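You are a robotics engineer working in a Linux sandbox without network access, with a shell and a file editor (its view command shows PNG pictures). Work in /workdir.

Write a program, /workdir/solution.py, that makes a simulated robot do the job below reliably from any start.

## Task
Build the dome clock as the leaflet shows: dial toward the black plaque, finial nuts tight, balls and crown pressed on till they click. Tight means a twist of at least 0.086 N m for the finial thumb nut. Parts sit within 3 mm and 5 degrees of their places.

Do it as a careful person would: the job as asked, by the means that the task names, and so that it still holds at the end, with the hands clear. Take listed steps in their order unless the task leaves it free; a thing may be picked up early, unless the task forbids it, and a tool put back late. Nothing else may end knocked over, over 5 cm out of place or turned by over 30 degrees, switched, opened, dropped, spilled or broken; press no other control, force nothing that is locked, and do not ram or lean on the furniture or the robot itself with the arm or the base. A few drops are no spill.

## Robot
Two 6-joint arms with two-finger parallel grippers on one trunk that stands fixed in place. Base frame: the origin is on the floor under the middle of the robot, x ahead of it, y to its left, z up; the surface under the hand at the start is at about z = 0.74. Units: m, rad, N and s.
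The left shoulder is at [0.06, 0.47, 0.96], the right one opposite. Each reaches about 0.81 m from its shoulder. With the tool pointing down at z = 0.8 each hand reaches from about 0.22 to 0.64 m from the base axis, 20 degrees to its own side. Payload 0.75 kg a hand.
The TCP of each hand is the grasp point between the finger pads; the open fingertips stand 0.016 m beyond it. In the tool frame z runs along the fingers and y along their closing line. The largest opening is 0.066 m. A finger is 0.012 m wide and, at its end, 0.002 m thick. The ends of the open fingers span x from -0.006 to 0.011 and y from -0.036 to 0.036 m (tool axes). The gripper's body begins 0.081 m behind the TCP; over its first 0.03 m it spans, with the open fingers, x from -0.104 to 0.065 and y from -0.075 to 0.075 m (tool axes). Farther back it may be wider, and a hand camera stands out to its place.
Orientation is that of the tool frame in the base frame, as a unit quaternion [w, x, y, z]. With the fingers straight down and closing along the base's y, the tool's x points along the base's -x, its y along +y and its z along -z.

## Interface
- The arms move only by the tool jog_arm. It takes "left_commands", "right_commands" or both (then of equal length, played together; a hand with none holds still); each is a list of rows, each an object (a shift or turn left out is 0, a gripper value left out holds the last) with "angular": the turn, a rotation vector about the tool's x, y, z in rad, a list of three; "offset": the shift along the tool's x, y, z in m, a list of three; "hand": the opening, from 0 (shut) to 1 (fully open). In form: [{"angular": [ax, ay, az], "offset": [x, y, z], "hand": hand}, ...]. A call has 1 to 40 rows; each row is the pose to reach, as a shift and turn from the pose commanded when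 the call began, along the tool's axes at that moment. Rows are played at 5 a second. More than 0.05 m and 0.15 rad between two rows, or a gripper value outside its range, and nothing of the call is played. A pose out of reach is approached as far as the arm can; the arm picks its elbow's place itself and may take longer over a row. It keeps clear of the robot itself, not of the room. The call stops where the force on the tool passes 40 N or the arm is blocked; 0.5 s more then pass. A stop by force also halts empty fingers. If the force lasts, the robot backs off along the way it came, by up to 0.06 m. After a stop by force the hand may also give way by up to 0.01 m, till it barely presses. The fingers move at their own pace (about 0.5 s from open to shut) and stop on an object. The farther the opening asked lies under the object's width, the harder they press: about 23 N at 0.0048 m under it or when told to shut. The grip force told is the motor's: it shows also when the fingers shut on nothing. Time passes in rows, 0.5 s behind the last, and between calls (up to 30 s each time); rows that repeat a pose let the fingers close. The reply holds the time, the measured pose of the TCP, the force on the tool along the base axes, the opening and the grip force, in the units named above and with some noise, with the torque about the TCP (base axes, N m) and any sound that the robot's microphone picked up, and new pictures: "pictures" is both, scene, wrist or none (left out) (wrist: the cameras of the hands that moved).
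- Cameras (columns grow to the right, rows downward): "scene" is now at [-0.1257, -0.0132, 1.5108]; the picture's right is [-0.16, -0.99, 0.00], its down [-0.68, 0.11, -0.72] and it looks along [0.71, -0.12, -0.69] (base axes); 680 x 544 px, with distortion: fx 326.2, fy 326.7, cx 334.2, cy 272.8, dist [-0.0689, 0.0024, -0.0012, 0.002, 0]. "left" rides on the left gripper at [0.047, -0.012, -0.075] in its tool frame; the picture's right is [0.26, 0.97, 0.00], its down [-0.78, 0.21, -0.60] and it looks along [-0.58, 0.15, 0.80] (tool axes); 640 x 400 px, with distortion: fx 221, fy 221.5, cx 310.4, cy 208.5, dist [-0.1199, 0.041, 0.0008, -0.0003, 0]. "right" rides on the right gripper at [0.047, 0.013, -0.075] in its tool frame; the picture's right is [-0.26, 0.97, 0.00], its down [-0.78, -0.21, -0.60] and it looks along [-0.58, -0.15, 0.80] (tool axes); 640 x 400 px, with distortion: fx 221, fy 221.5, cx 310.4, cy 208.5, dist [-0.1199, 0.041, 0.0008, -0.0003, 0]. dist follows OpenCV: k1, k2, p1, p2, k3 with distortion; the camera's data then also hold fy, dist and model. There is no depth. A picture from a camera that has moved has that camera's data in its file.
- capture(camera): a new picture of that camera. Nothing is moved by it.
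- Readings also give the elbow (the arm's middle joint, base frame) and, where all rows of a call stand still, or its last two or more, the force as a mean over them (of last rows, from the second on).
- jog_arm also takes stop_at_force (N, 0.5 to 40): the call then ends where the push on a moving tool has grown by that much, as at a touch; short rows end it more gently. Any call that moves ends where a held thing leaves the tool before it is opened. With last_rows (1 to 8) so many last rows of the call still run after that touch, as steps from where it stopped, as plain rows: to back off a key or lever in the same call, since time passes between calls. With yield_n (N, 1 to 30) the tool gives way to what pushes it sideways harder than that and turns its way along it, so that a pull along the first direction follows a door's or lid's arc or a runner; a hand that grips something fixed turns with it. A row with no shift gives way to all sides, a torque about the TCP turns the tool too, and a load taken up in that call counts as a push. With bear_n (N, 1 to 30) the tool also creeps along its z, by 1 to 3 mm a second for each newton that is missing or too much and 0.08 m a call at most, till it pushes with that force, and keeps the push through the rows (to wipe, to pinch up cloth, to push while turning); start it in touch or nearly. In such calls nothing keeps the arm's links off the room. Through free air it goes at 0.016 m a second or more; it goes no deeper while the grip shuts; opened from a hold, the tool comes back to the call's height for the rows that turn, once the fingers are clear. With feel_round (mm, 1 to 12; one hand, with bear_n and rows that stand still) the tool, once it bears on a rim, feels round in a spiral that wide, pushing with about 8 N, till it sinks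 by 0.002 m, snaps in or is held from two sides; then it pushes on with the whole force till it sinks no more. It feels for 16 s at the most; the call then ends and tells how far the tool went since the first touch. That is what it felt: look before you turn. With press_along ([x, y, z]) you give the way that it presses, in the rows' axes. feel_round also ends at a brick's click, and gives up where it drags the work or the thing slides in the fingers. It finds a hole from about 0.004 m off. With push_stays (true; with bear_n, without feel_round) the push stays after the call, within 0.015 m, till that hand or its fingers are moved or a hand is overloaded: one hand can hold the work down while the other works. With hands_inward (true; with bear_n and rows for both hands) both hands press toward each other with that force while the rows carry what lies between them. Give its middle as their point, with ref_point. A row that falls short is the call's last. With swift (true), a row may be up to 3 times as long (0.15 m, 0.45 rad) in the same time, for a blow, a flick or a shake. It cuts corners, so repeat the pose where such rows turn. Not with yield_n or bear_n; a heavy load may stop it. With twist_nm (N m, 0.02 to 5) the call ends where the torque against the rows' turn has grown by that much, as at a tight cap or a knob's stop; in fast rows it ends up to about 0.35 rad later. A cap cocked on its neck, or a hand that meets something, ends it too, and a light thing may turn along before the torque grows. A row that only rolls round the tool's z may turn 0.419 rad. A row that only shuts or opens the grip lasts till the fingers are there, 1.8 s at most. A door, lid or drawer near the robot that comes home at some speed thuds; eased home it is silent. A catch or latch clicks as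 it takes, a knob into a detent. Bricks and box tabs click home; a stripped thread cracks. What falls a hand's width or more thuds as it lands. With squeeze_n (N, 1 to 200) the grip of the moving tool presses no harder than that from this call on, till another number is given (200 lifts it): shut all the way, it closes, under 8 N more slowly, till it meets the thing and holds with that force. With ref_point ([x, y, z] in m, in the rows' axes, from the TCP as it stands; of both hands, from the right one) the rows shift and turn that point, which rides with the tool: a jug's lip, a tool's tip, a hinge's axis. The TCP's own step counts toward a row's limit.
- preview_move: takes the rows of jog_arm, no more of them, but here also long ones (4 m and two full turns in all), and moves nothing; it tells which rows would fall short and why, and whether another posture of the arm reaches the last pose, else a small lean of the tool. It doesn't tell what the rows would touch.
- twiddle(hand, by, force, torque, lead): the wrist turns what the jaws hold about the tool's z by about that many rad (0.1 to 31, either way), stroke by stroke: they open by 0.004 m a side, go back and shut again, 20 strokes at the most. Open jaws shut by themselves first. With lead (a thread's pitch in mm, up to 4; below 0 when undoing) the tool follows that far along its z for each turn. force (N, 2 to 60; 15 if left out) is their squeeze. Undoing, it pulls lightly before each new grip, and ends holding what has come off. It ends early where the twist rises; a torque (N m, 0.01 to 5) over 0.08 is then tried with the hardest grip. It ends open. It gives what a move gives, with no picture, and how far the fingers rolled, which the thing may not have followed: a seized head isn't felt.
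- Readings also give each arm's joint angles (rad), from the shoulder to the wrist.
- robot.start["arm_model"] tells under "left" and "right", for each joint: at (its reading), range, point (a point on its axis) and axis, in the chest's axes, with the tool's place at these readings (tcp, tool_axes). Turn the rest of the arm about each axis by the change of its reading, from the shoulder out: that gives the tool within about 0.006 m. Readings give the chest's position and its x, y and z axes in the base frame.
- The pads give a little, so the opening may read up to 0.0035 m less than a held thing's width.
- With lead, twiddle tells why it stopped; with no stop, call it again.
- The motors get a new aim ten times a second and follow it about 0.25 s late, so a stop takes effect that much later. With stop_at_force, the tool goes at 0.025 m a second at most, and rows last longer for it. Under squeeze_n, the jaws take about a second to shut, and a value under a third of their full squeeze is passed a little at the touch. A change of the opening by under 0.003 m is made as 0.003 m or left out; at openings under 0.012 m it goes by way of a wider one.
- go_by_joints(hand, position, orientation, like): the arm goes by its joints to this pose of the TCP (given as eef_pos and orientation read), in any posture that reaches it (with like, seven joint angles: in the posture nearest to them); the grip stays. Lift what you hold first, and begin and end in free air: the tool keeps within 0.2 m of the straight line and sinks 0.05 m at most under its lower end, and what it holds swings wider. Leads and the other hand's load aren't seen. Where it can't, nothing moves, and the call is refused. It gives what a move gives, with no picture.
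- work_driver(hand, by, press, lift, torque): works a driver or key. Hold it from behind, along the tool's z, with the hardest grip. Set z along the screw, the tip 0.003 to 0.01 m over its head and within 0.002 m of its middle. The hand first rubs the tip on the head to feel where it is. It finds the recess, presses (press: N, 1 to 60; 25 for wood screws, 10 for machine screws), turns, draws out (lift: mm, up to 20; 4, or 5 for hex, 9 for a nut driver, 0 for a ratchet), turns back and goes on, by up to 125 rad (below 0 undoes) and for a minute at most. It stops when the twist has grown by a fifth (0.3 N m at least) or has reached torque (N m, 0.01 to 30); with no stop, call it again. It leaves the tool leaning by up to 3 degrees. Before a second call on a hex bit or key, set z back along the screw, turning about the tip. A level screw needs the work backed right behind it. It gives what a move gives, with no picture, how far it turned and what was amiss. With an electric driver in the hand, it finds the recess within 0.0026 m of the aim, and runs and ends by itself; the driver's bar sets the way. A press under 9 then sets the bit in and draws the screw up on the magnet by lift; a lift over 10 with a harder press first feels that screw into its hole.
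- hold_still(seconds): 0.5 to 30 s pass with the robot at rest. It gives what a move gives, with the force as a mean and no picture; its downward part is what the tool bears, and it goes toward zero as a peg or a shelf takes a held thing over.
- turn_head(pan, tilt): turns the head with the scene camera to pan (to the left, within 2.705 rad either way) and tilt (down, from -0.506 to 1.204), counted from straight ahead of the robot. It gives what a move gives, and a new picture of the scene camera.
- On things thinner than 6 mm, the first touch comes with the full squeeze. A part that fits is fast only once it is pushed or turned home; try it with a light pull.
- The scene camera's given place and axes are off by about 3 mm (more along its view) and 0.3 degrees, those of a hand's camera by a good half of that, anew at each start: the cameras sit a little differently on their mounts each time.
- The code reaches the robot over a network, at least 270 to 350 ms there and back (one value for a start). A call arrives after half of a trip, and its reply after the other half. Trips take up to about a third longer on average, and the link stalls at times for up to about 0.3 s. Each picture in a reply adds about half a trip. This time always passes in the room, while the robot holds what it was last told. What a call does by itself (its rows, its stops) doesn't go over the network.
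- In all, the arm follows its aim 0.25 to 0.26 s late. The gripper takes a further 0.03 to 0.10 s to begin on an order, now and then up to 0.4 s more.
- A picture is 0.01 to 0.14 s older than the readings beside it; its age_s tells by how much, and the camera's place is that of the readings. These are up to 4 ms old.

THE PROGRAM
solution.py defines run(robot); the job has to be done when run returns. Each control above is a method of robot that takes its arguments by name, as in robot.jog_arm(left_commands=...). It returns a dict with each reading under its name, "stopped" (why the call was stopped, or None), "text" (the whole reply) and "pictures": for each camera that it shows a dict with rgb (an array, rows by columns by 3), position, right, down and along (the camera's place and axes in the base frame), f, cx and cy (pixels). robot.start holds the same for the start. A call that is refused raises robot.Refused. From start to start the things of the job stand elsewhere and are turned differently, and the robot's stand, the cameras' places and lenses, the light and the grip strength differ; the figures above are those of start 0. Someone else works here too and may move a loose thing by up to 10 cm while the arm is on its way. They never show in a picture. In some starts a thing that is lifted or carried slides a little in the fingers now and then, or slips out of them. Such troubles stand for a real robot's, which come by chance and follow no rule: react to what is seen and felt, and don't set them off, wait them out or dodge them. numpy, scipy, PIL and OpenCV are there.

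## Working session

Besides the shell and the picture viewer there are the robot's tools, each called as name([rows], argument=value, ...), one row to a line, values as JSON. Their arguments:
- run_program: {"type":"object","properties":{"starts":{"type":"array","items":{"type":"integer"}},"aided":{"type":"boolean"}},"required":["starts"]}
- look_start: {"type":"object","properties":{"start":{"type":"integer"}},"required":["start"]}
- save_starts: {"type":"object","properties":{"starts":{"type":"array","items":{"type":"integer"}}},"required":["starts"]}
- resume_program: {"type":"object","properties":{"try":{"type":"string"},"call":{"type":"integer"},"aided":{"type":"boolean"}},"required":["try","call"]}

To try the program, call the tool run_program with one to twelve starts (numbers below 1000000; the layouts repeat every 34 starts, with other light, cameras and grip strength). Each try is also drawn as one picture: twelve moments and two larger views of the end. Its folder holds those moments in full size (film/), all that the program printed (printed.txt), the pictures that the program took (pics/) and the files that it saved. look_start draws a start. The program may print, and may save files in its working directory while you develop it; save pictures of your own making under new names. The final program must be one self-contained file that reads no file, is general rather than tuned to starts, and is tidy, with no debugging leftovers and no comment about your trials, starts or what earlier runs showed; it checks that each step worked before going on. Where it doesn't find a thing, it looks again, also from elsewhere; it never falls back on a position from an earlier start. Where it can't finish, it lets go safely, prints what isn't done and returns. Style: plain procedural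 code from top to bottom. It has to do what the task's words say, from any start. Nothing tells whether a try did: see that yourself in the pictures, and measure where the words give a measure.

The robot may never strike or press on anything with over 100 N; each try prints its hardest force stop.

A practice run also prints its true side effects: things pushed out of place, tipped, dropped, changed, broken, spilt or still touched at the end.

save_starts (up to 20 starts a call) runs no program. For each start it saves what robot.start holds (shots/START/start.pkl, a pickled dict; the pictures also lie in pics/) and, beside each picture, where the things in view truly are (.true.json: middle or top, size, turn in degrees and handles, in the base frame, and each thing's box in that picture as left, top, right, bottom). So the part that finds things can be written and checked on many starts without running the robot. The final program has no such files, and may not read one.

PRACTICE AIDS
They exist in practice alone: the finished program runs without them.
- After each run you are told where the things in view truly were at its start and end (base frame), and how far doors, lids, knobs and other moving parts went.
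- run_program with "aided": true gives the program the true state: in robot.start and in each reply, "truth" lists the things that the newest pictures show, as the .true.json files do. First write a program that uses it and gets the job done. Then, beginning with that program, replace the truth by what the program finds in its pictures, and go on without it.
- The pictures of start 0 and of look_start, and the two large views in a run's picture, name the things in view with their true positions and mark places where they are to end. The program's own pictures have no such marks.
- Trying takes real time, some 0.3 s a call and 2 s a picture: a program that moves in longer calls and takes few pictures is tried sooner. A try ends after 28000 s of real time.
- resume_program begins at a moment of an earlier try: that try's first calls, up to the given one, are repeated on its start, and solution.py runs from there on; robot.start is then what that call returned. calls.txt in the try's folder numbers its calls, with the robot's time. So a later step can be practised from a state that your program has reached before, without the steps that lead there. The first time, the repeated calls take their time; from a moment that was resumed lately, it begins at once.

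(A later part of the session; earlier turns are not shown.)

```bash
cd /workdir; cat src/k_handling.py src/h_grips.py
```

```text
# ---------------------------------------------------------------- taking things and setting them down

# The shifts and turns with which a part is tried when it doesn't go in at once.
SEARCH = [np.r_[0, 0, 0, 0, 0, turn * DEG] for turn in (0, 0, 1.7, -1.7)] + [
    radius * MM * np.r_[np.cos(a), np.sin(a), 0, 0, 0, 0] for radius in (1.4, 2.5) for a in np.arange(5) * 0.4 * np.pi + radius]


def tool_for(thing, pose, height=0.0):
    """The tool's pose that has the held thing so high above this pose."""
    return shifted(pose, height * UP) @ inverse(thing["in_hand"])


def squared(in_hand, plan):
    """A pose in the hand once the pads have centred the thing and turned it square to them."""
    pinch = carry(plan["grip"], plan["pad"])
    rot = rot_between(in_hand[:3, :3] @ plan["grip"][:3, 1], np.array([0, 1.0, 0])) @ in_hand[:3, :3]
    return pose_of(carry(in_hand, pinch) * [1, 0, 1] - rot @ pinch, rot)


def measure_held(thing, view, shift):
    """Corrects the thing's pose in the hand by a picture.

    It is taken to be within about 'shift' of where it was, unless it clearly shows to have slid farther between the pads.
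    """
    kind, tool = thing["kind"], view["tool"]
    pose, features, lever = tool @ thing["in_hand"], KINDS[kind]["features"], np.eye(6)
    lever[:3, 3:] = np.cross(np.eye(3), thing["in_hand"][:3, 3] - thing["hold"]["pad"]).T
    axes = np.kron(np.eye(2), tool[:3, :3]) @ lever

    def spread(shift, turn):
        sideways = min(0.3 * turn, 0.006)
        return axes @ np.diag(np.array([shift, 0.0005, shift, sideways, turn, sideways]) ** 2) @ axes.T

    near = spread(shift, 0.002 if kind in ("ball", "dome") else 20 * shift)
    found = good_fit(view, features, pose, near, 0.55)
    if not found or found["share"] < 0.8:
        across = unit(np.cross(thing["hold"]["pad"] - MOUNT[view["camera"]][:3, 3], [0, 1, 0]))
        turns = np.array([0] if kind == "ball" else [-0.12, 0, 0.12])
        starts = [twisted(pose, axes @ np.r_[slip * across, 0, turn, 0]) for slip in np.arange(-5, 6, 2.5) * MM for turn in turns]
        if kind == "pillar":
            starts += [pose @ pose_of([0, 0, slip * MM]) for slip in np.arange(-14, 15, 2)]
        fits = [good_fit(view, features, start, spread(0.0015, 0.002 + 0.4 * turns.max()), 0.65, (7, 5, 3, 2)) for start in starts]
        least = 0.12 + max(fit(view, [(body, "any") for body, _ in features], pose, near)["share"], found["share"] if found else 0)
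        found = max((other for other in fits if other and other["share"] > least), key=lambda other: other["share"], default=found)
    if found:
        thing["in_hand"] = inverse(tool) @ found["pose"]
    return bool(found)


def lower(hand, goal, heights, steer=0.55):
    """Steps down through these heights above the goal, steering with the wrist. False at a touch."""
    for height in heights:
        if not sink(hand, shifted(goal, height * UP)):
            return False
        nudge(hand, steer * np.clip(miss(hand, goal), -0.003, 0.003))
    return True


def reach_for(thing, plan):
    """Brings the open fingers round the thing, making sure on the way that it is still there."""
    hand, was = plan["hand"], place_of(known(thing["name"]))
    ARMS[hand]["point"] = plan["pad"]
    open_wide(hand)
    travel(hand, plan["take"]["path"][-1])
    seen = look_for(thing, hand)
    change_opening(hand, plan["opening"])
    for height in (0.035, 0.018):
        if seen is False and thing["where"] == "loose" and thing["name"] != "base":
            lose(thing)
        if seen is False or gap(was, place_of(thing)) > 0.008 or norm(twist_between(was, place_of(thing))[3:]) > 0.3:
            raise RuntimeError("the %s is not where it was" % thing["kind"])
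        slide(hand, shifted(place_of(thing) @ plan["grip"], height * UP))
        if height > 0.02:
            seen = bool(look_for(thing, hand) or seen and thing["name"] in THINGS)
    lower(hand, place_of(thing) @ plan["grip"], (0.011, 0.005, 0))


def grasp(thing, plan):
    """Shuts the fingers on the thing, and checks by their opening that they have it."""
    hand = plan["hand"]
    reach_for(thing, plan)
    set_opening(hand, 0)
    if not holds(hand, plan):
        set_opening(hand, plan["opening"])
        if thing["name"] == "base":
            put_disc(place_of(thing), 0.01)
        elif thing["where"] == "loose":
            lose(thing)
        raise RuntimeError("the fingers didn't shut on the %s" % thing["kind"])


def take(thing, plan):
    hand = plan["hand"]
    grasp(thing, plan)
    thing.update(where=hand, in_hand=squared(inverse(tool_now(hand)) @ place_of(thing), plan),
                 hold={key: plan[key] for key in ("pad", "widths", "opening", "rough")} | {"cost": 0.0})
    rise(hand, LIFT)
    measure_held(thing, picture(hand), 0.001)


def bring(thing, plan, goal):
    """Carries the held thing to the top of the plan's way down to the goal."""
    hand = plan["hand"]
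    ARMS[hand]["point"] = thing["in_hand"][:3, 3]
    q = true_joints(hand, tool_for(thing, goal, plan["set"]["rise"]), plan["set"]["path"][-1])
    travel(hand, plan["set"]["path"][-1] if q is None else q)


def set_down(thing, plan):
    """Sets the held thing on the table at the plan's goal and sees where it came to rest."""
    hand, goal = plan["hand"], plan["goal"]
    bring(thing, plan, goal)
    measure_held(thing, look(hand), 0.0007)
    for height in (0.03, 0.012):
        slide(hand, tool_for(thing, goal, height))
    lower(hand, tool_for(thing, goal), (0.005, 0.002, 0, -0.002))
    put_at_rest(thing["name"], goal, 0.003, 0.2)
    set_opening(hand, plan["opening"] - 0.004)
    rise(hand, LIFT)
    open_wide(hand)
    seen = look_for(thing, hand)
    place = seen is None and viewpoint(middle_of(thing), 0.09, hands=[hand])
    if place:
        travel(*place)
        seen = look_for(thing, hand)
    if not seen:
        lose(thing)
        raise RuntimeError("the %s didn't stay where it was set down" % thing["kind"])


def shift_aside(name, onward):
    """Moves the thing to a free place from which 'onward' has a good plan. False if there is none."""
    thing = known(name)
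    plan = plan_stop(thing, onward)
    if plan and thing["where"] not in HANDS:
        take(thing, plan)
    if plan:
        set_down(thing, plan)
    return bool(plan)


def has_grip(thing):
    """True if a hand can take the thing where it is, and not only by a makeshift grip."""
    here, cloud = place_of(thing), obstacles([thing["name"]])
    own = carry(here, KINDS[thing["kind"]]["skin"]).T
    grips = [grip for grip in grips_on(thing["kind"], here) if grip["cost"] < 5]
    places = [(station(hand, here @ grip["grip"], LIFT), grip) for hand in HANDS for grip in grips]
    return any(place["cost"] < 3 and crowding(place, grip["opening"], cloud, own) < 2
               for place, grip in sorted(places, key=lambda pair: pair[0]["cost"]))


def put_away(thing):
    """Moves a thing to a free place from which it can be taken again."""
    return shift_aside(thing["name"], lambda pose: plan_carry(thing, pose, all_round(pose, 4), LIFT))


def clear_deck(name):
    """Seeks a small part that is nowhere on the table on the base's deck, and takes it off."""
    kind, point, score, pose = kind_named(name), middle_of(THINGS["base"]), 0.0, None
    for distance in (0.12, 0.06):
        views = close_views([point], distance, 4)
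        if len(views) < 3:
            return
        score, pose = seek_on_deck(views, kind)
        point = carry(pose, outer_body(kind)["middle"])
    if score > 0.65:
        thing = put_at_rest(name, pose, 0.001, 0.05)
        thing.update(where="watched", features=[(outer_body(kind), "any")])
        try:
            put_away(thing)
        finally:
            if thing["where"] in ("watched", "built"):
                lose(thing)


def grip_with(thing, other, pose):
    """True if a hand could take the thing, were the other one at this pose."""
    stay = other["stay"]
    other["stay"] = dict(stay, pose=pose)
    free = has_grip(thing)
    other["stay"] = stay
    return free


def clear_round(thing):
    """Moves away the loose part that keeps the hands from the thing. False if there is none."""
    here = place_of(thing)
    others = [other for other in THINGS.values() if other is not thing and other["where"] == "loose"
              and other["kind"] not in ("base", *FIXTURES) and gap(place_of(other), here) < 0.3]
    for other in sorted(others, key=lambda other: gap(place_of(other), here) - outer_body(other["kind"])["middle"][2]):
        def onward(pose):
            return grip_with(thing, other, pose) and plan_carry(other, pose, all_round(pose, 4), LIFT)

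        if grip_with(thing, other, pose_of()) and shift_aside(other["name"], onward):
            return True
    return False


def make_ready(name, onward):
    """The plan that 'onward' makes for the thing, after stops on the table to turn it or bring it nearer where need be."""
    for stops in range(5):
        thing = known(name)
        plan = onward(starting_pose(thing))
        if plan and plan["cost"] < 6 + 3 * stops:
            return plan
        if not (thing["where"] == "loose" and not has_grip(thing) and clear_round(thing)) and not shift_aside(name, onward):
            break
    if not plan:
        raise RuntimeError("no hand can bring the %s to its place" % kind_named(name))
    return plan


def let_down(hand, goal, entry, short):
    """Lets the held thing down till the tool is at the goal, or 'short' of it; it meets its mate 'entry' above the goal.

    Tells whether it got there.
    """
    def height():
        return -miss(hand, goal)[2]

    lower(hand, goal, entry + np.array([0.014, 0.009, 0.004]))
    near = np.arange(entry - 0.001, max(entry - 0.010, short + 0.002), -0.004)
    lower(hand, goal, [*near, *np.arange(entry - 0.022, short + 0.006, -0.015), short + 0.001], steer=0)
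    for _ in range(30):
        before = height()
        if before < short - 0.003 or not press(hand, goal, 7) or before - height() < 0.001:
            break
    return height() < short + min(0.3 * entry, 0.0025 + 0.04 * entry)


def seat_part(name, host, mounts, entry, drop, short=0.0):
    """Fetches a part and lets it down onto its host, at the handiest of these poses in the host's frame.

    Once it is let go there it counts as built.
    """
    def onward(pose):
        return plan_carry(THINGS[name], pose, [levelled(place_of(THINGS[host]) @ mount) for mount in mounts], drop)

    watch("base", doubt_of(0.001, 0.015))
    plan = make_ready(name, onward)
    thing, hand = known(name), plan["hand"]
    mount = min(mounts, key=lambda mount: norm(twist_between(place_of(THINGS[host]) @ mount, plan["goal"])))
    if thing["where"] not in HANDS:
        preview(plan)
        take(thing, plan)

    def seat():
        return levelled(place_of(THINGS[host]) @ mount)

    bring(thing, plan, seat())
    NOW["part"], thing["clicked"], thing["tight"] = thing, False, False
    for height in np.linspace(drop, entry + 0.022, 2 + int((drop - entry) / 0.06))[1:]:
        measure_held(thing, look(hand), 0.0007)
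        slide(hand, tool_for(thing, seat(), height))
    for attempt, offset in enumerate(SEARCH):
        was, view = tool_for(thing, seat()), look(hand)
        measure_held(thing, view, 0.0007)
        if attempt and host == "pendulum":
            find_turn(watch(host, doubt_of(0.001)), place_of(THINGS[host]), [view], 20 * DEG)
        if norm(twist_between(was, tool_for(thing, seat())) * [1, 1, 0, 0.1, 0.1, 0.1]) > 0.002:
            for height in (0.032, 0.022):
                slide(hand, tool_for(thing, twisted(seat(), offset), entry + height), pace=0.01)
        rocked = (levelled(place_of(THINGS[host])) @ mount)[2, 3] - seat()[2, 3]
        if let_down(hand, tool_for(thing, twisted(seat(), offset)), entry, short + rocked) or thing["clicked"]:
            fasten(thing, host, place_of(THINGS[host]) @ mount)
            leave(plan)
            return
        for height in (0.035, 0.026):
            slide(hand, tool_for(thing, twisted(seat(), offset), entry + height), pace=0.01)
        if host != "pendulum":
            watch(host, doubt_of(0.0007, 0.012))
    slide(hand, tool_for(thing, seat(), drop))
    thing["failures"] = thing.get("failures", 0) + 1
    if thing["failures"] % 2 == 0:
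        put_away(thing)  # to take it afresh
    raise RuntimeError("the %s doesn't go on" % thing["kind"])


def preview(plan):
    """A look at the seat with the empty hand, from the posture in which the part will come."""
    hand, cloud = plan["hand"], obstacles()
    for q in plan["set"]["path"][-2:]:
        if clearance(hand, q, WIDEST, cloud) > 0.008:
            open_wide(hand)
            travel(hand, q)
            look(hand)
            return


def leave(plan):
    """Lets go of a part that has been seated."""
    set_opening(plan["hand"], plan["opening"] - 0.004)
    rise(plan["hand"], min(plan["set"]["rise"], LIFT))


def press_on(thing, top, opening):
    """Presses on the thing's top with the fingertips, harder and harder till it clicks."""
    point, cloud, places = np.array([0.0045, 0, 0.016]), obstacles([thing["name"]]), []
    for hand in HANDS:
        for lean in (0, 15 * DEG):
            for heading in np.arange(SPOKES) * SPOKE:
                rot = tool_rot(heading, lean)
                place = station(hand, pose_of(carry(place_of(thing), top * UP) - rot @ point, rot), 0.05)
                if place["path"]:
                    places.append((place["cost"] + 4 * lean + 0.1 * norm(place["path"][-1] - joints_now(hand)), place))
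    places = [(cost + crowding(place, opening, cloud), place) for cost, place in sorted(places, key=lambda pair: pair[0])[:40]]
    cost, place = min(places, key=lambda pair: pair[0], default=(np.inf, None))
    if cost == np.inf:
        raise RuntimeError("no hand can press on the %s" % thing["kind"])
    hand, goal = place["hand"], place["tool"]
    ARMS[hand]["point"] = point
    change_opening(hand, opening)
    travel(hand, place["path"][-1])
    for height in (0.032, 0.018):
        slide(hand, shifted(goal, height * UP))
    lower(hand, goal, (0.013, 0.008, 0.003))
    lower(hand, goal, (0, -0.003), steer=0)
    for force in (6, 10, 14, 18, 22, 26, 30):
        if NOW["part"]["clicked"] or norm(miss(hand, goal)) > 0.009 or not press(hand, goal, force):
            break
    rise(hand, 0.05)


# ---------------------------------------------------------------- choosing a grip

SPOKES = 24
SPOKE = 2 * np.pi / SPOKES
LIFT = 0.08
LEANS = np.array([-40, -30, -15, 0, 15, 30, 40, 50, 60])
STEEPEST = {"base": 60, "pendulum": 60, "dome": 60}  # how far the tool may lean on these (degrees); 50 on the rest
# The tool's headings, in spokes from the thing's own x, or from its axis where it lies. The fingers close level.
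EVERY, ALONG, ACROSS = range(SPOKES), (0, 12), (6, 18)
SKEW = (1, 2, 3, 9, 10, 11, 13, 14, 15, 21, 22, 23)  # these hold a thing only roughly, to move it on the table
# Where things may be pinched: the headings, the point, how far beyond the TCP that lies, the width there (mm), a cost.
PINCHES = {
    "base": [(EVERY, (0, 0, 35), 10, 17.4, 0),  # by the socket, or by the socket and a rod
             (ACROSS, (-21.15, 0, 35), 10, 59.7, 0), (ACROSS, (21.15, 0, 35), 10, 59.7, 0)],
    "pendulum": [(EVERY, (0, 0, 55), 6, 10.7, 0)],
    "ball": [(EVERY, (0, 0, 8.8), 10, 19.6, 0)],
    "pillar": [(EVERY, (0, 0, 60), 6, 15.5, 0)],
    "platform": [(ALONG, (0, 0, 1.5), 9, 27.4, 0), (ALONG, (0, 0, 1.2), 16, 27.4, 2),  # by its edges, or by a pin
                 (EVERY, (-14, 0, 10), 11.5, 5, 6), (EVERY, (14, 0, 10), 11.5, 5, 6)],
    "nut": [(EVERY, (0, 0, 9.5), 10.5, 15, 0)],
    "movement": [(ACROSS, (0, 0, 44), 6, 47.5, 0), (ALONG, (0, -2.2, 44), 6, 31.2, 4),  # sides, dial and back, or boss
                 (EVERY, (0, 0, 68), 11, 14.4, 6)],
    "crown": [(EVERY, (0, 0, 20), 10.2, 16, 0)],
    "dome": [(EVERY, (0, 0, 214), 7, 23.5, 0)],
}
LYING_PINCHES = {
    "pendulum": [(ALONG, (0, 0, 55), 10, 10.7, 0), (SKEW, (0, 0, 55), 10, 10.7, 5),
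                 (ALONG, (0, 0, 6), 11, 7.2, 3), (SKEW, (0, 0, 6), 11, 7.2, 6)],
    "pillar": [(ALONG, (0, 0, 60), 10, 14.3, 0), (ALONG, (0, 0, 35), 10, 13, 1.5), (SKEW, (0, 0, 35), 10, 13, 5)],
    "nut": [(ALONG, (0, 0, 9.5), 10.5, 15, 0), (ACROSS, (0, 0, 14), 10.5, 28, 2), (SKEW, (0, 0, 7), 10.5, 15, 5)],
    "movement": [(ALONG, (0, 0, 44), 6, 47.5, 0), (SKEW, (0, 0, 36), 6, 47.5, 5), (EVERY, (0, -16, 35.5), 14, 61.5, 2)],
    "crown": [(ALONG, (0, 0, 20), 10.2, 16, 0), (ACROSS, (0, 0, 17), 10.2, 34, 2), (SKEW, (0, 0, 20), 10.2, 16, 5)],
}


def upright(pose):
    return tilt_of(pose) < 0.2


def lying(pose):
    return tilt_of(pose) > 1


def heading_of(pose):
    """Where a thing's axis points if it lies or leans, else where its own x points."""
    return yaw_of(pose) if upright(pose) else float(np.arctan2(pose[1, 2], pose[0, 2]))


def tool_rot(heading, lean):
    """With a lean above 0 the tool points along the heading, the camera beneath it."""
    return rot_z(heading) @ rot_y(-lean) @ FLIP[:3, :3]


def grips_on(kind, pose):
    """The grips that could take the thing where it is. Where the pendulum has tipped onto its arms, they tip with it."""
    grips, tipped = [], kind == "pendulum" and not upright(pose) and not lying(pose)
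    frame = pose[:3, :3] if tipped else rot_z(heading_of(pose))
    for spokes, point, depth, width, cost in LYING_PINCHES[kind] if lying(pose) and kind != "ball" else PINCHES[kind]:
        spare = 15 * (spokes is SKEW)
        hold = {"widths": np.array([width - 3, width + 3 + spare]) * MM, "rough": spokes is SKEW,
                "opening": min(WIDEST, (width + 13 + spare + 9 * tipped) * MM)}
        for lean, spoke in product(LEANS[LEANS <= STEEPEST.get(kind, 50)] * DEG, spokes):
            rot = frame @ tool_rot(spoke * SPOKE, lean)
            pad = MM * np.array([4.7 + 1.5 * np.sin(lean), 0, depth + 2 * abs(np.sin(lean))])
            if kind == "nut" and upright(pose) and lean == 0:
                pad[0] = 1 * MM  # near the axis that the wrist rolls about
            on_flat = 6 * (np.sin(tilt_of(pose)) * np.sin(spoke * SPOKE)) ** 2 * (kind == "ball")
            tool = pose_of(carry(pose, MM * np.array(point)) - rot @ pad, rot)
            grips.append(dict(hold, grip=inverse(pose) @ tool, pad=pad, cost=cost + on_flat))
    return grips


def all_round(pose, count=SPOKES):
    """The pose turned about the vertical through its origin, in so many steps."""
    return [twisted(pose, np.r_[0, 0, 0, 0, 0, k * 2 * np.pi / count]) for k in range(count)]


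def station(hand, tool, rise):
    """A place of the tool that is reached from so far straight above, with the cost of its postures."""
    path = joints_along(hand, (shifted(tool, share * rise * UP) for share in (0, 0.15, 0.4, 0.7, 1)))
    cost = np.inf
    if path and not any(hand == other and gap(tool, barred) < 0.03 and norm(twist_between(tool, barred)[3:]) < 0.4
                        for other, barred in ROOM["barred"]):
        cost = 0.5 * strain(path[0]) + 0.3 * strain(path[-1]) + 0.5 * tilt_of(tool @ FLIP) ** 2
        cost += 0.4 * max(0.0, 1.6 - path[0][2])  # a stretched arm is unsteady
    return {"hand": hand, "tool": tool, "rise": rise, "path": path, "cost": cost, "crowding": None}


def crowding(place, opening, cloud, own=None):
    """What it costs that things stand near the hand on its way down to a station."""
    if place["crowding"] is None:
        room = 1.0
        for q in place["path"]:
            room = min(room, clearance(place["hand"], q, opening, cloud, limit=0.012))
            if room < 0.001 or (own is not None and clearance(place["hand"], q, opening, own, limit=0.002) < 0.001):
                room = 0.0
                break
        place["room"] = room
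        place["crowding"] = np.inf if room < 0.001 else 3 * (1 - room / 0.012) ** 3
    return place["crowding"]


def plan_carry(thing, here, goals, drop, steepest=None):
    """The best way to take a thing from 'here' (None: it is in a hand already) and set it at one of the goals, or None.

    It is let down from 'drop' above the goal, the tool leaning by 'steepest' at most.
    """
    kind = thing["kind"]
    if steepest is None:
        steepest = LEANS.max() if here is None else STEEPEST.get(kind, 50)
    lowest = -np.cos((steepest + 4) * DEG)
    options, goals = [], np.array(goals)
    held = here is None and dict(thing["hold"], grip=inverse(thing["in_hand"]))
    for hand in [thing["where"]] if held else HANDS:
        sets = {}
        for grip in [held] if held else grips_on(kind, here):
            ends = [end for end in goals @ grip["grip"] if end[2, 2] < lowest and (lying(goals[0]) or not grip["rough"])]
            take = {"cost": 0.0, "crowding": 0.0} if held or not ends else station(hand, here @ grip["grip"], LIFT)
            for end in ends if take["cost"] < np.inf else ():
                key = np.floor(end[:3] * [100, 100, 100, 2000] + 0.37).tobytes()
                if key not in sets:
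                    sets[key] = station(hand, end, drop)
                options.append((grip["cost"] + take["cost"] + 1.5 * sets[key]["cost"], take, sets[key], grip))
    cloud, own, best = obstacles([thing["name"]]), carry(place_of(thing) if held else here, KINDS[kind]["skin"]).T, {"cost": np.inf}
    for cost, take, put_down, grip in sorted(options, key=lambda option: option[0]):
        if cost >= best["cost"]:
            break
        cost += crowding(take, grip["opening"], cloud, own)
        if cost < best["cost"]:
            cost += crowding(put_down, grip["opening"] - 0.004, cloud)
        if cost < best["cost"]:
            best = dict(grip, cost=cost, hand=put_down["hand"], take=take, set=put_down,
                        goal=put_down["tool"] @ inverse(grip["grip"]))
    return best if best["cost"] < np.inf else None


def resting(kind, spot, rot=np.eye(3)):
    """The pose of a thing that rests on the table so turned, its middle over the spot."""
    solid = KINDS[kind]["solid"]
    middle = rot @ solid["middle"]
    return pose_of([spot[0] - middle[0], spot[1] - middle[1], TABLE - (np.vstack(solid["corners"]) @ rot[2]).min()], rot)


def all_rests(kind, spot, rot=np.eye(3)):
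    return [resting(kind, spot, rot_z(k * SPOKE) @ rot) for k in range(SPOKES)]


def free_spots(thing):
    """Places on the table with room for the thing and a hand, the handiest first."""
    cloud, spots = obstacles([thing["name"]], [ROOM["reserved"]]).T, ROOM["table"]
    footprint = np.linalg.norm(KINDS[thing["kind"]]["hull"]["corners"][:, :2], axis=1).max()
    room = KDTree(cloud[:, :2]).query(spots, distance_upper_bound=0.2)[0] - max(footprint, 0.017)
    tall = KDTree(cloud[cloud[:, 2] > TABLE + 0.05, :2]).query(spots, distance_upper_bound=0.2)[0]
    reach = np.min([np.linalg.norm(spots - SHOULDER[hand][:2], axis=1) for hand in HANDS], axis=0)
    cost = (np.maximum(0.06 - room, 0) / 0.04) ** 2 + (np.maximum(0.14 - tall, 0) / 0.08) ** 2 + ((reach - 0.43) / 0.15) ** 2
    cost += np.linalg.norm(spots - place_of(thing)[:2, 3], axis=1) + 2 * np.abs(spots[:, 1])
    cost[(room < 0.018) | (ROOM["inside"] < footprint + 0.02)] = np.inf
    chosen = []
    while len(chosen) < 24 and cost.min() < np.inf:
        chosen.append(spots[cost.argmin()])
        cost[np.linalg.norm(spots - chosen[-1], axis=1) < 0.065] = np.inf
    return chosen


def starting_pose(thing):
    return None if thing["where"] in HANDS else place_of(thing)


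def plan_stop(thing, onward):
    """The best carry to a place on the table from where 'onward' has a plan, or else to one where it can be stood up."""
    kind, here, lay = thing["kind"], starting_pose(thing), thing["stay"]["pose"]
    spots, standing, as_is = free_spots(thing), np.eye(3), lay[:3, :3]

    def stand_up(pose):
        return plan_carry(thing, pose, all_rests(kind, pose[:2, 3]), LIFT)

    ways = [(standing, onward)] if upright(lay) else [(as_is, onward), (standing, onward), (as_is, stand_up)]
    for rot, then in ways[:1] if kind == "crown" else ways:
        best = {"total": np.inf}
        for number, spot in enumerate(spots):
            rests = all_rests(kind, spot, rot)
            if best["total"] < 3 + 0.5 * number or not plan_carry(thing, here, rests, LIFT):
                continue
            for group in [rests] if rot is standing and not KINDS[kind]["turns"] else [[rest] for rest in rests[::2]]:
                later = then(group[0])
                first = later and later["cost"] < best["total"] and plan_carry(thing, here, group, LIFT)
                if first and first["cost"] + later["cost"] + 0.1 * number < best["total"]:
                    best = dict(first, total=first["cost"] + later["cost"] + 0.1 * number)
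        if best["total"] < np.inf:
            return best
    return None
```

```bash
cd /workdir; cat src/l_steps.py src/m_run.py
```

```text
# ---------------------------------------------------------------- bringing the base within reach of both hands

# What it costs to clear a kind of thing out of the base's way.
BOTHER = {"pillar": 3.0, "platform": 3.0, "dome": 3.0, "nut": 0.3}


def distance_to_way(points, start, end):
    way = end - start
    share = np.clip((points[:, :2] - start) @ way / max(way @ way, 1e-9), 0, 1)
    return np.linalg.norm(points[:, :2] - start - share[:, None] * way, axis=1)


def in_the_way(goal):
    """The things that the base would come near if it slid straight to the goal, or would hem in against the robot."""
    start, found = place_of(THINGS["base"])[:2, 3], []
    for thing in THINGS.values():
        if thing["name"] != "base" and thing["where"] == "loose":
            pose = place_of(thing)
            room = distance_to_way(carry(pose, KINDS[thing["kind"]]["skin"][::7]), start, goal[:2, 3]).min() - BASE_RADIUS
            if room < 0.014 * (norm(start - goal[:2, 3]) > 0) or (
                    thing["kind"] not in FIXTURES and pose[0, 3] < 0.24 and gap(pose, goal) < 0.19):
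                found.append(thing)
    return found


def awkwardness(pose):
    """How hard the clock is to build there: each rod has to be near one shoulder, and the middle near both."""
    points = carry(pose, MM * np.array([[0, 0, 0], [-ROD, 0, 0], [ROD, 0, 0]]))[:, :2]
    spans = np.array([np.linalg.norm(points - SHOULDER[hand][:2], axis=1) for hand in HANDS])
    tall = [middle_of(THINGS["dome"])[None]] if "dome" in THINGS else []
    room = np.linalg.norm(np.vstack(tall + [ROOM["leaflet"], [[9, 9, 9]]])[:, :2] - points[0], axis=1).min()
    return (max(spans[:, 1:].min(0).max() - 0.49, 0) / 0.035) ** 2 + (max(spans[:, 0].max() - 0.54, 0) / 0.035) ** 2 \
        + (max(0.26 - room, 0) / 0.06) ** 2


def work_pose():
    """The best pose for the base, counting the trouble of getting it there; None if it had best stay."""
    here, spots, bother = place_of(THINGS["base"]), ROOM["table"], {}

    def trouble(pose):
        things = in_the_way(pose)
        for thing in (thing for thing in things if thing["name"] not in bother):
            movable = thing["kind"] not in FIXTURES
            bother[thing["name"]] = BOTHER.get(thing["kind"], 1.0) + 12 * (not has_grip(thing)) if movable else np.inf
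        return sum(bother[thing["name"]] for thing in things)

    best = (awkwardness(here) + min(trouble(here), 30) - 1.5, None)
    for spot in spots[(ROOM["inside"] > BASE_RADIUS + 0.012) & (spots[:, 0] < 0.47) & (np.abs(spots[:, 1]) < 0.1)]:
        poses = [pose_of([*spot, TABLE], rot_z(yaw_of(here) + turn)) for turn in np.arange(-90, 91, 15) * DEG]
        cost, pose = min(((awkwardness(pose) + 0.6 * abs(wrap(yaw_of(pose) - yaw_of(here))), pose) for pose in poses),
                         key=lambda option: option[0])
        if cost < best[0]:
            best = min(best, (cost + trouble(pose), pose), key=lambda option: option[0])
    return best[1]


def plan_drag(goal):
    """A grip with which one hand can slide the base to the goal, turning it as far as it can; that takes the wide grip."""
    here, cloud, best = place_of(THINGS["base"]), obstacles(["base"]), {"cost": np.inf}
    own, twist = carry(here, KINDS["base"]["skin"]).T, twist_between(here, goal)
    for share in (1, 0.5, 0):
        end = twisted(here, twist * [1, 1, 1, 1, 1, share])
        for hand in HANDS:
            for grip in filter(lambda grip: share == 0 or grip["opening"] > 0.05, grips_on("base", here)):
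                take = station(hand, here @ grip["grip"], LIFT)
                cost = take["cost"] + 3 * (1 - share) * abs(twist[5])
                way = [between(here, end, part) @ grip["grip"] for part in np.linspace(0, 1, 7)]
                path = cost < best["cost"] and joints_along(hand, way + [shifted(way[-1], LIFT * UP)], take["path"][0])
                if path:
                    cost += max(map(strain, path))
                    if cost < best["cost"]:
                        cost += crowding(take, grip["opening"], cloud, own) + crowding({"hand": hand, "path": path, "crowding": None},
                                                                                       grip["opening"], cloud)
                    if cost < best["cost"]:
                        best = dict(grip, cost=cost, hand=hand, take=take, goal=end)
    if best["cost"] == np.inf:
        raise RuntimeError("no hand can take hold of the base")
    return best


def drag(plan):
    base, hand = THINGS["base"], plan["hand"]
    grasp(base, plan)
    start, grip = place_of(base), inverse(place_of(base)) @ tool_now(hand)
    count = 1 + int(max(gap(start, plan["goal"]) / 0.04, abs(twist_between(start, plan["goal"])[5]) / 0.35))
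    for k in [*range(1, count + 1), count]:
        done = slide(hand, shifted(between(start, plan["goal"], k / count) @ grip, 0.001 * UP), pace=0.01)
        if not done or not holds(hand, plan):
            break
        pose = tool_now(hand) @ inverse(grip)
        put_disc(pose_of([*pose[:2, 3], TABLE], rot_z(yaw_of(pose))), 0.004 if k == count else 0.015)
    ARMS[hand]["trim"][:] = 0
    rest(hand)
    set_opening(hand, plan["opening"])
    rise(hand, LIFT)
    settle_base(40 * DEG)


def keep_free(start, end):
    spots = ROOM["table"]
    spots = spots[distance_to_way(spots, start[:2, 3], end[:2, 3]) < BASE_RADIUS + 0.015]
    ROOM["reserved"] = np.c_[spots, np.full(len(spots), TABLE)]


def make_room():
    """Moves away the small parts that the hands couldn't take any more once the clock stands beside them."""
    base = place_of(THINGS["base"])
    keep_free(base, base)
    ROOM["coming"] = np.vstack([carry(shifted(base, PLATFORM_SEAT * MM * UP), KINDS[kind]["skin"])
                                for kind in ("platform", "movement")])
    ROOM["reserved"] = np.vstack([ROOM["reserved"], ROOM["coming"]])
    try:
        for name in ("nut 1", "nut 2", "movement", "crown"):
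            if name in THINGS and gap(place_of(THINGS[name]), base) < 0.2 and not has_grip(THINGS[name]):
                ROOM["coming"], coming = np.zeros((0, 3)), ROOM["coming"]
                put_away(THINGS[name])
                ROOM["coming"] = coming
    finally:
        ROOM["coming"] = np.zeros((0, 3))


def place_base():
    """Slides the base to where both hands reach it, clearing loose parts out of its way."""
    for _ in range(4):
        goal = work_pose()
        if goal is None:
            break
        keep_free(place_of(THINGS["base"]), goal)
        for thing in in_the_way(goal):
            if not (put_away(thing) or clear_round(thing) and put_away(thing)):
                raise RuntimeError("the %s can't be moved out of the base's way" % thing["kind"])
        drag(plan_drag(goal))
    make_room()
    if not check_front("base"):
        raise RuntimeError("the plaque can't be made out")


# ---------------------------------------------------------------- the steps of the leaflet

# Heights of the seats above the base's underside (mm), and where the balls sit on the pendulum.
PILLAR_SEAT, PLATFORM_SEAT, DOME_SEAT = 28.0, 98.0, 19.5
NUT_STOP = 0.005  # a nut slides down its rod till it is so far above the platform
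NUT_HOLD = 0.0215  # the TCP's height above the platform while a nut is turned
PINS = [spun(np.eye(4), (45 + 90 * k) * DEG) @ pose_of([PIN_CIRCLE * MM, 0, 18 * MM]) for k in range(4)]


def next_of(kind):
    """The name of a part of this kind that is still to be put on: one in a hand, else the nearest."""
    left = [thing for thing in THINGS.values() if thing["kind"] == kind and thing["where"] in ("loose", *HANDS)]
    if not left:
        raise RuntimeError("a %s is not to be found" % kind)
    return min(left, key=lambda thing: (thing["where"] == "loose") * gap(place_of(thing), place_of(THINGS["base"])))["name"]


def vacant(seats, host, kind):
    places = [inverse(place_of(THINGS[host])) @ place_of(thing) for thing in built(kind)]
    return [seat for seat in seats if all(gap(seat, place) > 0.01 for place in places)]


def on_rods(height):
    return [pose_of(MM * np.array([side * ROD, 0, height])) for side in (-1, 1)]


def fit_pendulum():
    if not built("pendulum"):
        seat_part("pendulum", "base", all_round(pose_of([0, 0, 28 * MM]), 4), (SOCKET_TOP - 28) * MM, 0.10)
    examine("pendulum", 8 * DEG)


def press_ball(ball):
    """Presses a ball till it clicks. The pendulum may spin under the fingers, so at need the other balls are pressed too."""
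    NOW["part"] = ball
    for target in [ball, ball] + built("ball"):
        if ball["clicked"]:
            return
        press_on(target, 0.0187, 0)
        examine("pendulum", 44 * DEG)
        if not ball["clicked"] and not sits(target):
            ball["clicked"] = target is not ball
            lose(target)
            raise RuntimeError("a ball has come off its pin")
    if not ball["clicked"]:
        raise RuntimeError("a ball doesn't click")


def stand_ball(name):
    """Makes sure that a ball stands on its flat; where the hand can't lean far enough, it is turned there by stages."""
    for _ in range(8):
        if known(name)["where"] in HANDS:
            return
        examine_ball(name)
        ball = THINGS[name]
        if upright(place_of(ball)):
            return
        if not has_grip(ball):
            clear_round(ball)
        plan = plan_turning(ball)
        take(ball, plan)
        set_down(ball, plan)
    raise RuntimeError("a ball won't stand on its flat")


def plan_turning(ball):
    """The carry that sets a ball down as nearly upright as can be; for one that lies on its top, any heading will do."""
    here, spots, best = place_of(ball), free_spots(ball)[:5], (np.inf, None)
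    if tilt_of(here) > 170 * DEG:
        away = min((here[:2, 3] - SHOULDER[hand][:2] for hand in HANDS), key=norm)
        here = pose_of(here[:3, 3], rot_z(np.arctan2(away[1], away[0])) @ rot_y(179.9 * DEG))
        put_at_rest(ball["name"], here, 0.001, 0.002)
    for stage, tilt in enumerate(tilt for tilt in BALL_TILTS if tilt * DEG < tilt_of(here) + 0.1):
        for number, spot in enumerate(spots):
            if best[0] > 3 * stage + 0.5 * number:
                plan = plan_carry(ball, here, all_rests("ball", spot, rot_y(tilt * DEG)), LIFT)
                if plan and plan["cost"] + 3 * stage + 0.5 * number < best[0]:
                    best = (plan["cost"] + 3 * stage + 0.5 * number, plan)
    if not best[1]:
        raise RuntimeError("no hand can turn a ball")
    return best[1]


def fit_balls():
    """Opposite pins take their balls in turn, so that the pendulum leans as little as can be."""
    if THINGS["pendulum"]["where"] != "watched":
        examine("pendulum", 44 * DEG)
    while True:
        for ball in built("ball"):
            press_ball(ball)
        pins = vacant(PINS, "pendulum", "ball")
        if not pins:
            return
        if len(pins) == 3:
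            pins = [max(pins, key=lambda pin: gap(pin, built("ball")[0]["mount"]))]
        name = next_of("ball")
        stand_ball(name)
        seat_part(name, "pendulum", [pose for pin in pins for pose in all_round(pin)], 0.006, 0.075)
        examine("pendulum", 44 * DEG)


def true_pendulum():
    """Turns the pendulum by its knob till its arms stand midway between the rods."""
    for _ in range(5):
        settle_base(25 * DEG)
        pendulum = examine("pendulum", 20 * DEG)
        turn = wrap(yaw_of(place_of(THINGS["base"])) - yaw_of(place_of(pendulum)), np.pi / 2)
        if abs(turn) < 2 * DEG:
            fasten(pendulum, "base", place_of(pendulum))
            return
        goal = pose_of(place_of(pendulum)[:3, 3], rot_z(yaw_of(place_of(pendulum)) + turn))
        plan = plan_carry(pendulum, place_of(pendulum), [goal], LIFT)
        if not plan:
            raise RuntimeError("no hand can turn the pendulum")
        grasp(pendulum, plan)
        slide(plan["hand"], goal @ inverse(place_of(pendulum)) @ tool_now(plan["hand"]), pace=0.01, learn=False)
        fasten(pendulum, "base", goal)
        leave(plan)
    raise RuntimeError("the pendulum doesn't stay as it is turned")


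def fit_pillars():
    while len(built("pillar")) < 2:
        name = next_of("pillar")
        pose = place_of(THINGS[name])
        if THINGS[name]["where"] == "loose" and not upright(pose) and pose[:2, 2] @ pose[:2, 3] > 0:
            put_at_rest(name, pose @ pose_of([0, 0, 70 * MM], rot_x(np.pi)), 0.002, 0.05)  # either end may be its top
        seats = [pose for seat in vacant(on_rods(PILLAR_SEAT), "base", "pillar") for pose in all_round(seat)]
        seat_part(name, "base", seats, (ROD_TOP - PILLAR_SEAT) * MM, 0.125)


def fit_platform():
    if not built("platform"):
        before = yaw_of(place_of(THINGS["base"]))
        settle_base(15 * DEG)
        change = wrap(yaw_of(place_of(THINGS["base"])) - before)
        if abs(change) < 3 * DEG:  # the rods showed better without the pillars
            put("base", spun(place_of(THINGS["base"]), -change / 2), doubt_of(0.001, 0.01))
        seats = all_round(pose_of([0, 0, PLATFORM_SEAT * MM]), 2)
        seat_part("platform", "base", seats, (ROD_TOP - PLATFORM_SEAT) * MM, 0.07)
    examine_top(12 * DEG)


def pinch_line(hand):
    """The upright plane midway between the pads, as a level direction and a distance along it."""
    tool = tool_now(hand)
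    return tool[:2, 1], tool[:2, 1] @ carry(tool, ARMS[hand]["point"])[:2]


def hover(hand, foot, shift=(0, 0), least=-2.0, **options):
    """Rests the arm over the nut whose foot is to end there, making up for what the hand has sunk or risen."""
    high = tool_now(hand)[2, 3] - foot[2] - NUT_HOLD
    rest(hand, shift, np.interp(high, [0.003 * least, 0.002, 0.003, 0.006], [least, 0.7, 0.7, 1.5]), **options)


def check_nut_held(hand):
    if not 0.011 < width_now(hand) < 0.019:
        raise RuntimeError("the fingers have lost the nut")


def regrip(hand, foot, back):
    """Opens, rolls back and shuts on the nut again. Each grip tells more of where its foot is, which is corrected."""
    last = pinch_line(hand)
    foot[:2] += last[0] * (last[1] - last[0] @ foot[:2])
    hover(hand, foot, opening=0.026)
    if back:
        roll(hand, back)
    for attempt in range(3):
        if attempt:
            set_opening(hand, 0.026)
        for _ in range(4):
            off, high = foot - carry(tool_now(hand), ARMS[hand]["point"]), tool_now(hand)[2, 3] - foot[2] - NUT_HOLD
            if norm(off[:2]) < 0.001 and -0.0025 < high < 0.003:
                break
            hover(hand, foot, off)
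        set_opening(hand, 0)
        check_nut_held(hand)
        line = pinch_line(hand)
        if abs(np.linalg.det([last[0], line[0]])) > 0.5:
            foot[:2] = np.linalg.solve([last[0], line[0]], [last[1], line[1]])
        else:
            foot[:2] += line[0] * (line[1] - line[0] @ foot[:2])
        if abs(carry(inverse(tool_now(hand)), foot + 0.0105 * UP)[0] - ARMS[hand]["point"][0]) < 0.0017:
            break
    hover(hand, foot, least=-0.3)


def twist_now(hand):
    return NOW["reply"][hand + "_wrist_torque"][2]


def run_free(hand, free):
    """One long stroke on a nut; the twists that are read while it runs free are gathered. False once it turns stiffly."""
    left = 2.6 - MIRROR[hand] * joints_now(hand)[5]
    count = max(int(left / 1.2), 1)
    for _ in range(count):
        start = tool_now(hand)
        stiff = not roll(hand, left / count, twist_nm=0.2) or twist_now(hand) > np.median(free) + 0.075
        check_nut_held(hand)
        if stiff or gap(start, tool_now(hand)) > 0.0028:
            return False
        free.append(twist_now(hand))
    return True


def turn_tight(hand, free):
    """Turns a nut on by small steps. True once the twist shows that it is tight."""
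    twists = [0.0, 0.0]
    for _ in range(14):
        roll(hand, 0.08)
        check_nut_held(hand)
        twists.append(twist_now(hand) - np.median(free))
        if np.median(twists[-3:]) > 0.115:
            return True
    return False


def screw_down(hand, foot, free):
    """Runs the nut down its rod stroke by stroke, then turns it tight; one that was run down before is tried for that first."""
    ARMS[hand]["point"] = np.array([0.001, 0, 0.01])
    rest(hand, down=1.0)
    stiff = len(free) > 12
    for _ in range(22):
        if stiff or not run_free(hand, free):
            regrip(hand, foot, min(0.0, 0.5 - MIRROR[hand] * joints_now(hand)[5]))
            if turn_tight(hand, free):
                hover(hand, foot, opening=0.026)
                return
        stiff = False
        regrip(hand, foot, -2.6 - MIRROR[hand] * joints_now(hand)[5])
    raise RuntimeError("a nut doesn't get tight")


def tighten(nut):
    """Takes a nut that sits on its rod from above and screws it down; the base may slide meanwhile."""
    pose = shifted(place_of(nut), NUT_STOP * UP)
    plan = plan_carry(nut, pose, [pose], LIFT, steepest=0)
    if not plan:
        raise RuntimeError("no hand can turn a nut")
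    watch("base", doubt_of(0.001, 0.015))
    grasp(nut, dict(plan, grip=shifted(plan["grip"], NUT_STOP * UP)))
    was, foot = place_of(nut)[:3, 3], place_of(nut)[:3, 3].copy()
    try:
        screw_down(plan["hand"], foot, nut.setdefault("free", [WRIST_DRAG] * 3))
        nut["tight"] = True
    finally:
        put_disc(shifted(place_of(THINGS["base"]), foot - was), 0.008)
    rise(plan["hand"], 0.06)


def fit_nuts():
    while True:
        slack = [nut for nut in built("nut") if not nut["tight"]]
        rods = vacant(on_rods(PLATFORM_SEAT + 3), "base", "nut")
        if slack and not sits(slack[0], (NUT_STOP, NUT_STOP / 2, 0)):
            lose(slack[0])
            raise RuntimeError("a nut isn't on its rod")
        if slack:
            tighten(slack[0])
            settle_base(32 * DEG)
        elif rods:
            seat_part(next_of("nut"), "base", [pose for rod in rods for pose in all_round(rod)],
                      (ROD_TOP - PLATFORM_SEAT - 3) * MM, 0.06, short=NUT_STOP)
            examine_top(8 * DEG)
        else:
            return


def fit_movement():
    if not built("movement"):
        movement = known("movement")
        for _ in range(3):
            if not upright(movement["stay"]["pose"]):
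                shift_aside("movement", lambda pose: upright(pose) and {"cost": 0.0})
        if not upright(movement["stay"]["pose"]):
            raise RuntimeError("no hand can stand the movement up")
        if movement["where"] == "loose" and not check_front("movement"):
            put_away(movement)
            raise RuntimeError("the dial can't be made out")
        check_front("base")
        platform = examine("platform", 4 * DEG)
        turn = np.pi * (place_of(platform)[:3, 1] @ place_of(THINGS["base"])[:3, 1] < 0)
        seat_part("movement", "platform", [pose_of([0, 0, 3 * MM], rot_z(turn))], 0.010, 0.07)
        fasten(platform, "base", place_of(platform))
    examine("movement", 4 * DEG)


def fit_crown():
    if not built("crown"):
        seat_part("crown", "movement", all_round(pose_of([0, 0, 64.2 * MM])), 0.0078, 0.06, short=0.0025)
    crown = NOW["part"] = THINGS["crown"]
    if not crown["clicked"]:
        press_on(crown, 0.0257, 0.009)
    if not crown["clicked"]:
        examine("movement", 8 * DEG)
        if not sits(crown, (0, 0.002, 0.004)):
            lose(crown)
        raise RuntimeError("the crown doesn't click")
    fasten(THINGS["movement"], "base", place_of(THINGS["movement"]))


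def dome_is_home():
    """Measures the dome by its knob, and tells whether that stands where it does on a dome that is all the way down."""
    base = watch("base", doubt_of(0.002))
    dome = put("dome", place_of(THINGS["dome"]), doubt_of(0.005, height=0.004))
    views = []
    try:
        for _ in range(3):
            views.append(look_at(middle_of(dome), 0.1, views))
        seen = sum("dome" in notice(view, ["base", "dome"]) for view in views)
    finally:
        fasten(dome, "base", place_of(dome))
    if seen < 2:
        raise RuntimeError("the dome doesn't show on the base")
    return gap(place_of(dome), place_of(base)) < 0.006 and dome["mount"][2, 3] < DOME_SEAT * MM + 0.0035


def fit_dome():
    seats = all_round(pose_of([0, 0, DOME_SEAT * MM]))
    if not built("dome"):
        watch("base", doubt_of(0.003, 0.03))
        close_views([middle_of(THINGS["base"])], 0.16, 2)
        seat_part("dome", "base", seats, 0.085, 0.205)
    for offset in SEARCH:
        if dome_is_home():
            return
        dome = THINGS["dome"]
        seat = pose_of(carry(place_of(THINGS["base"]), DOME_SEAT * MM * UP), place_of(dome)[:3, :3])
        plan = plan_carry(dome, place_of(dome), [seat], LIFT)
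        if not plan:
            break
        grasp(dome, plan)
        goal = shifted(seat @ inverse(place_of(dome)) @ tool_now(plan["hand"]), offset[:3])
        rise(plan["hand"], 0.015)
        slide(plan["hand"], shifted(goal, 0.025 * UP), pace=0.005)
        let_down(plan["hand"], goal, 0.008, 0.0)
        fasten(dome, "base", seat)
        leave(plan)
    raise RuntimeError("the dome doesn't go all the way down")


STEPS = [("finding the parts", survey), ("placing the base", place_base), ("the pendulum", fit_pendulum), ("the balls", fit_balls),
         ("turning the pendulum true", true_pendulum), ("the pillars", fit_pillars), ("the platform", fit_platform),
         ("the nuts", fit_nuts), ("the movement", fit_movement), ("the crown", fit_crown), ("the dome", fit_dome),
         ("clearing the hands", park)]


# ---------------------------------------------------------------- the whole job

ATTEMPTS = 10
TROUBLES = (RuntimeError, LookupError, ValueError)  # a check failed, a thing has gone missing, a fit has no solution


def stand_back():
    """After a mishap, a hand that is down among the things lets go of what isn't its load, and rises clear of them."""
    for hand in HANDS:
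        if not parked(hand):
            ARMS[hand].update(aim=None, trim=np.zeros(6))
            rest(hand)
            if not held_by(hand) and width_now(hand) < 0.05:
                set_opening(hand, width_now(hand) + 0.009)
            for _ in range(6):
                room = clearance(hand, joints_now(hand), width_now(hand), obstacles(), load_of(hand), 0.03)
                low = room < 0.025 or tool_now(hand)[2, 3] < TABLE + 0.07
                if not low or not joints_along(hand, [shifted(tool_now(hand), 0.04 * UP)], joints_now(hand)):
                    break
                rise(hand, 0.04)


def give_up():
    """Sets down what a hand still holds, and takes the arms away."""
    for action in (stand_back, unload, park):
        try:
            action()
        except (*TROUBLES, NOW["robot"].Refused) as trouble:
            print("While giving up:", trouble)


def unload():
    for thing in filter(None, map(held_by, HANDS)):
        shift_aside(thing["name"], lambda pose: {"cost": 0.0})


def carry_out(title, step):
    """Does one step; after a mishap it looks the table over and goes on from where things then are."""
    for attempt in range(ATTEMPTS):
        try:
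            if attempt:
                stand_back()
            if step is not survey and (attempt or missing()):
                if "dome" in THINGS and THINGS["dome"]["where"] in HANDS:
                    unload()
                take_stock()
                for name in GROUPS[-1]:
                    if name not in THINGS and not any(map(held_by, HANDS)):
                        clear_deck(name)
            step()
            return True
        except (*TROUBLES, NOW["robot"].Refused) as trouble:
            print("At %s: %s." % (title, trouble))
    return False


def run(robot):
    NOW.update(robot=robot, reply=robot.start)
    for hand in HANDS:
        ARMS[hand]["aim"] = read_pose(robot.start, hand)
    for number, (title, step) in enumerate(STEPS):
        if not carry_out(title, step):
            give_up()
            print("Not done:", ", ".join(title for title, _ in STEPS[number:]))
            return
    print("The clock is built.")
```

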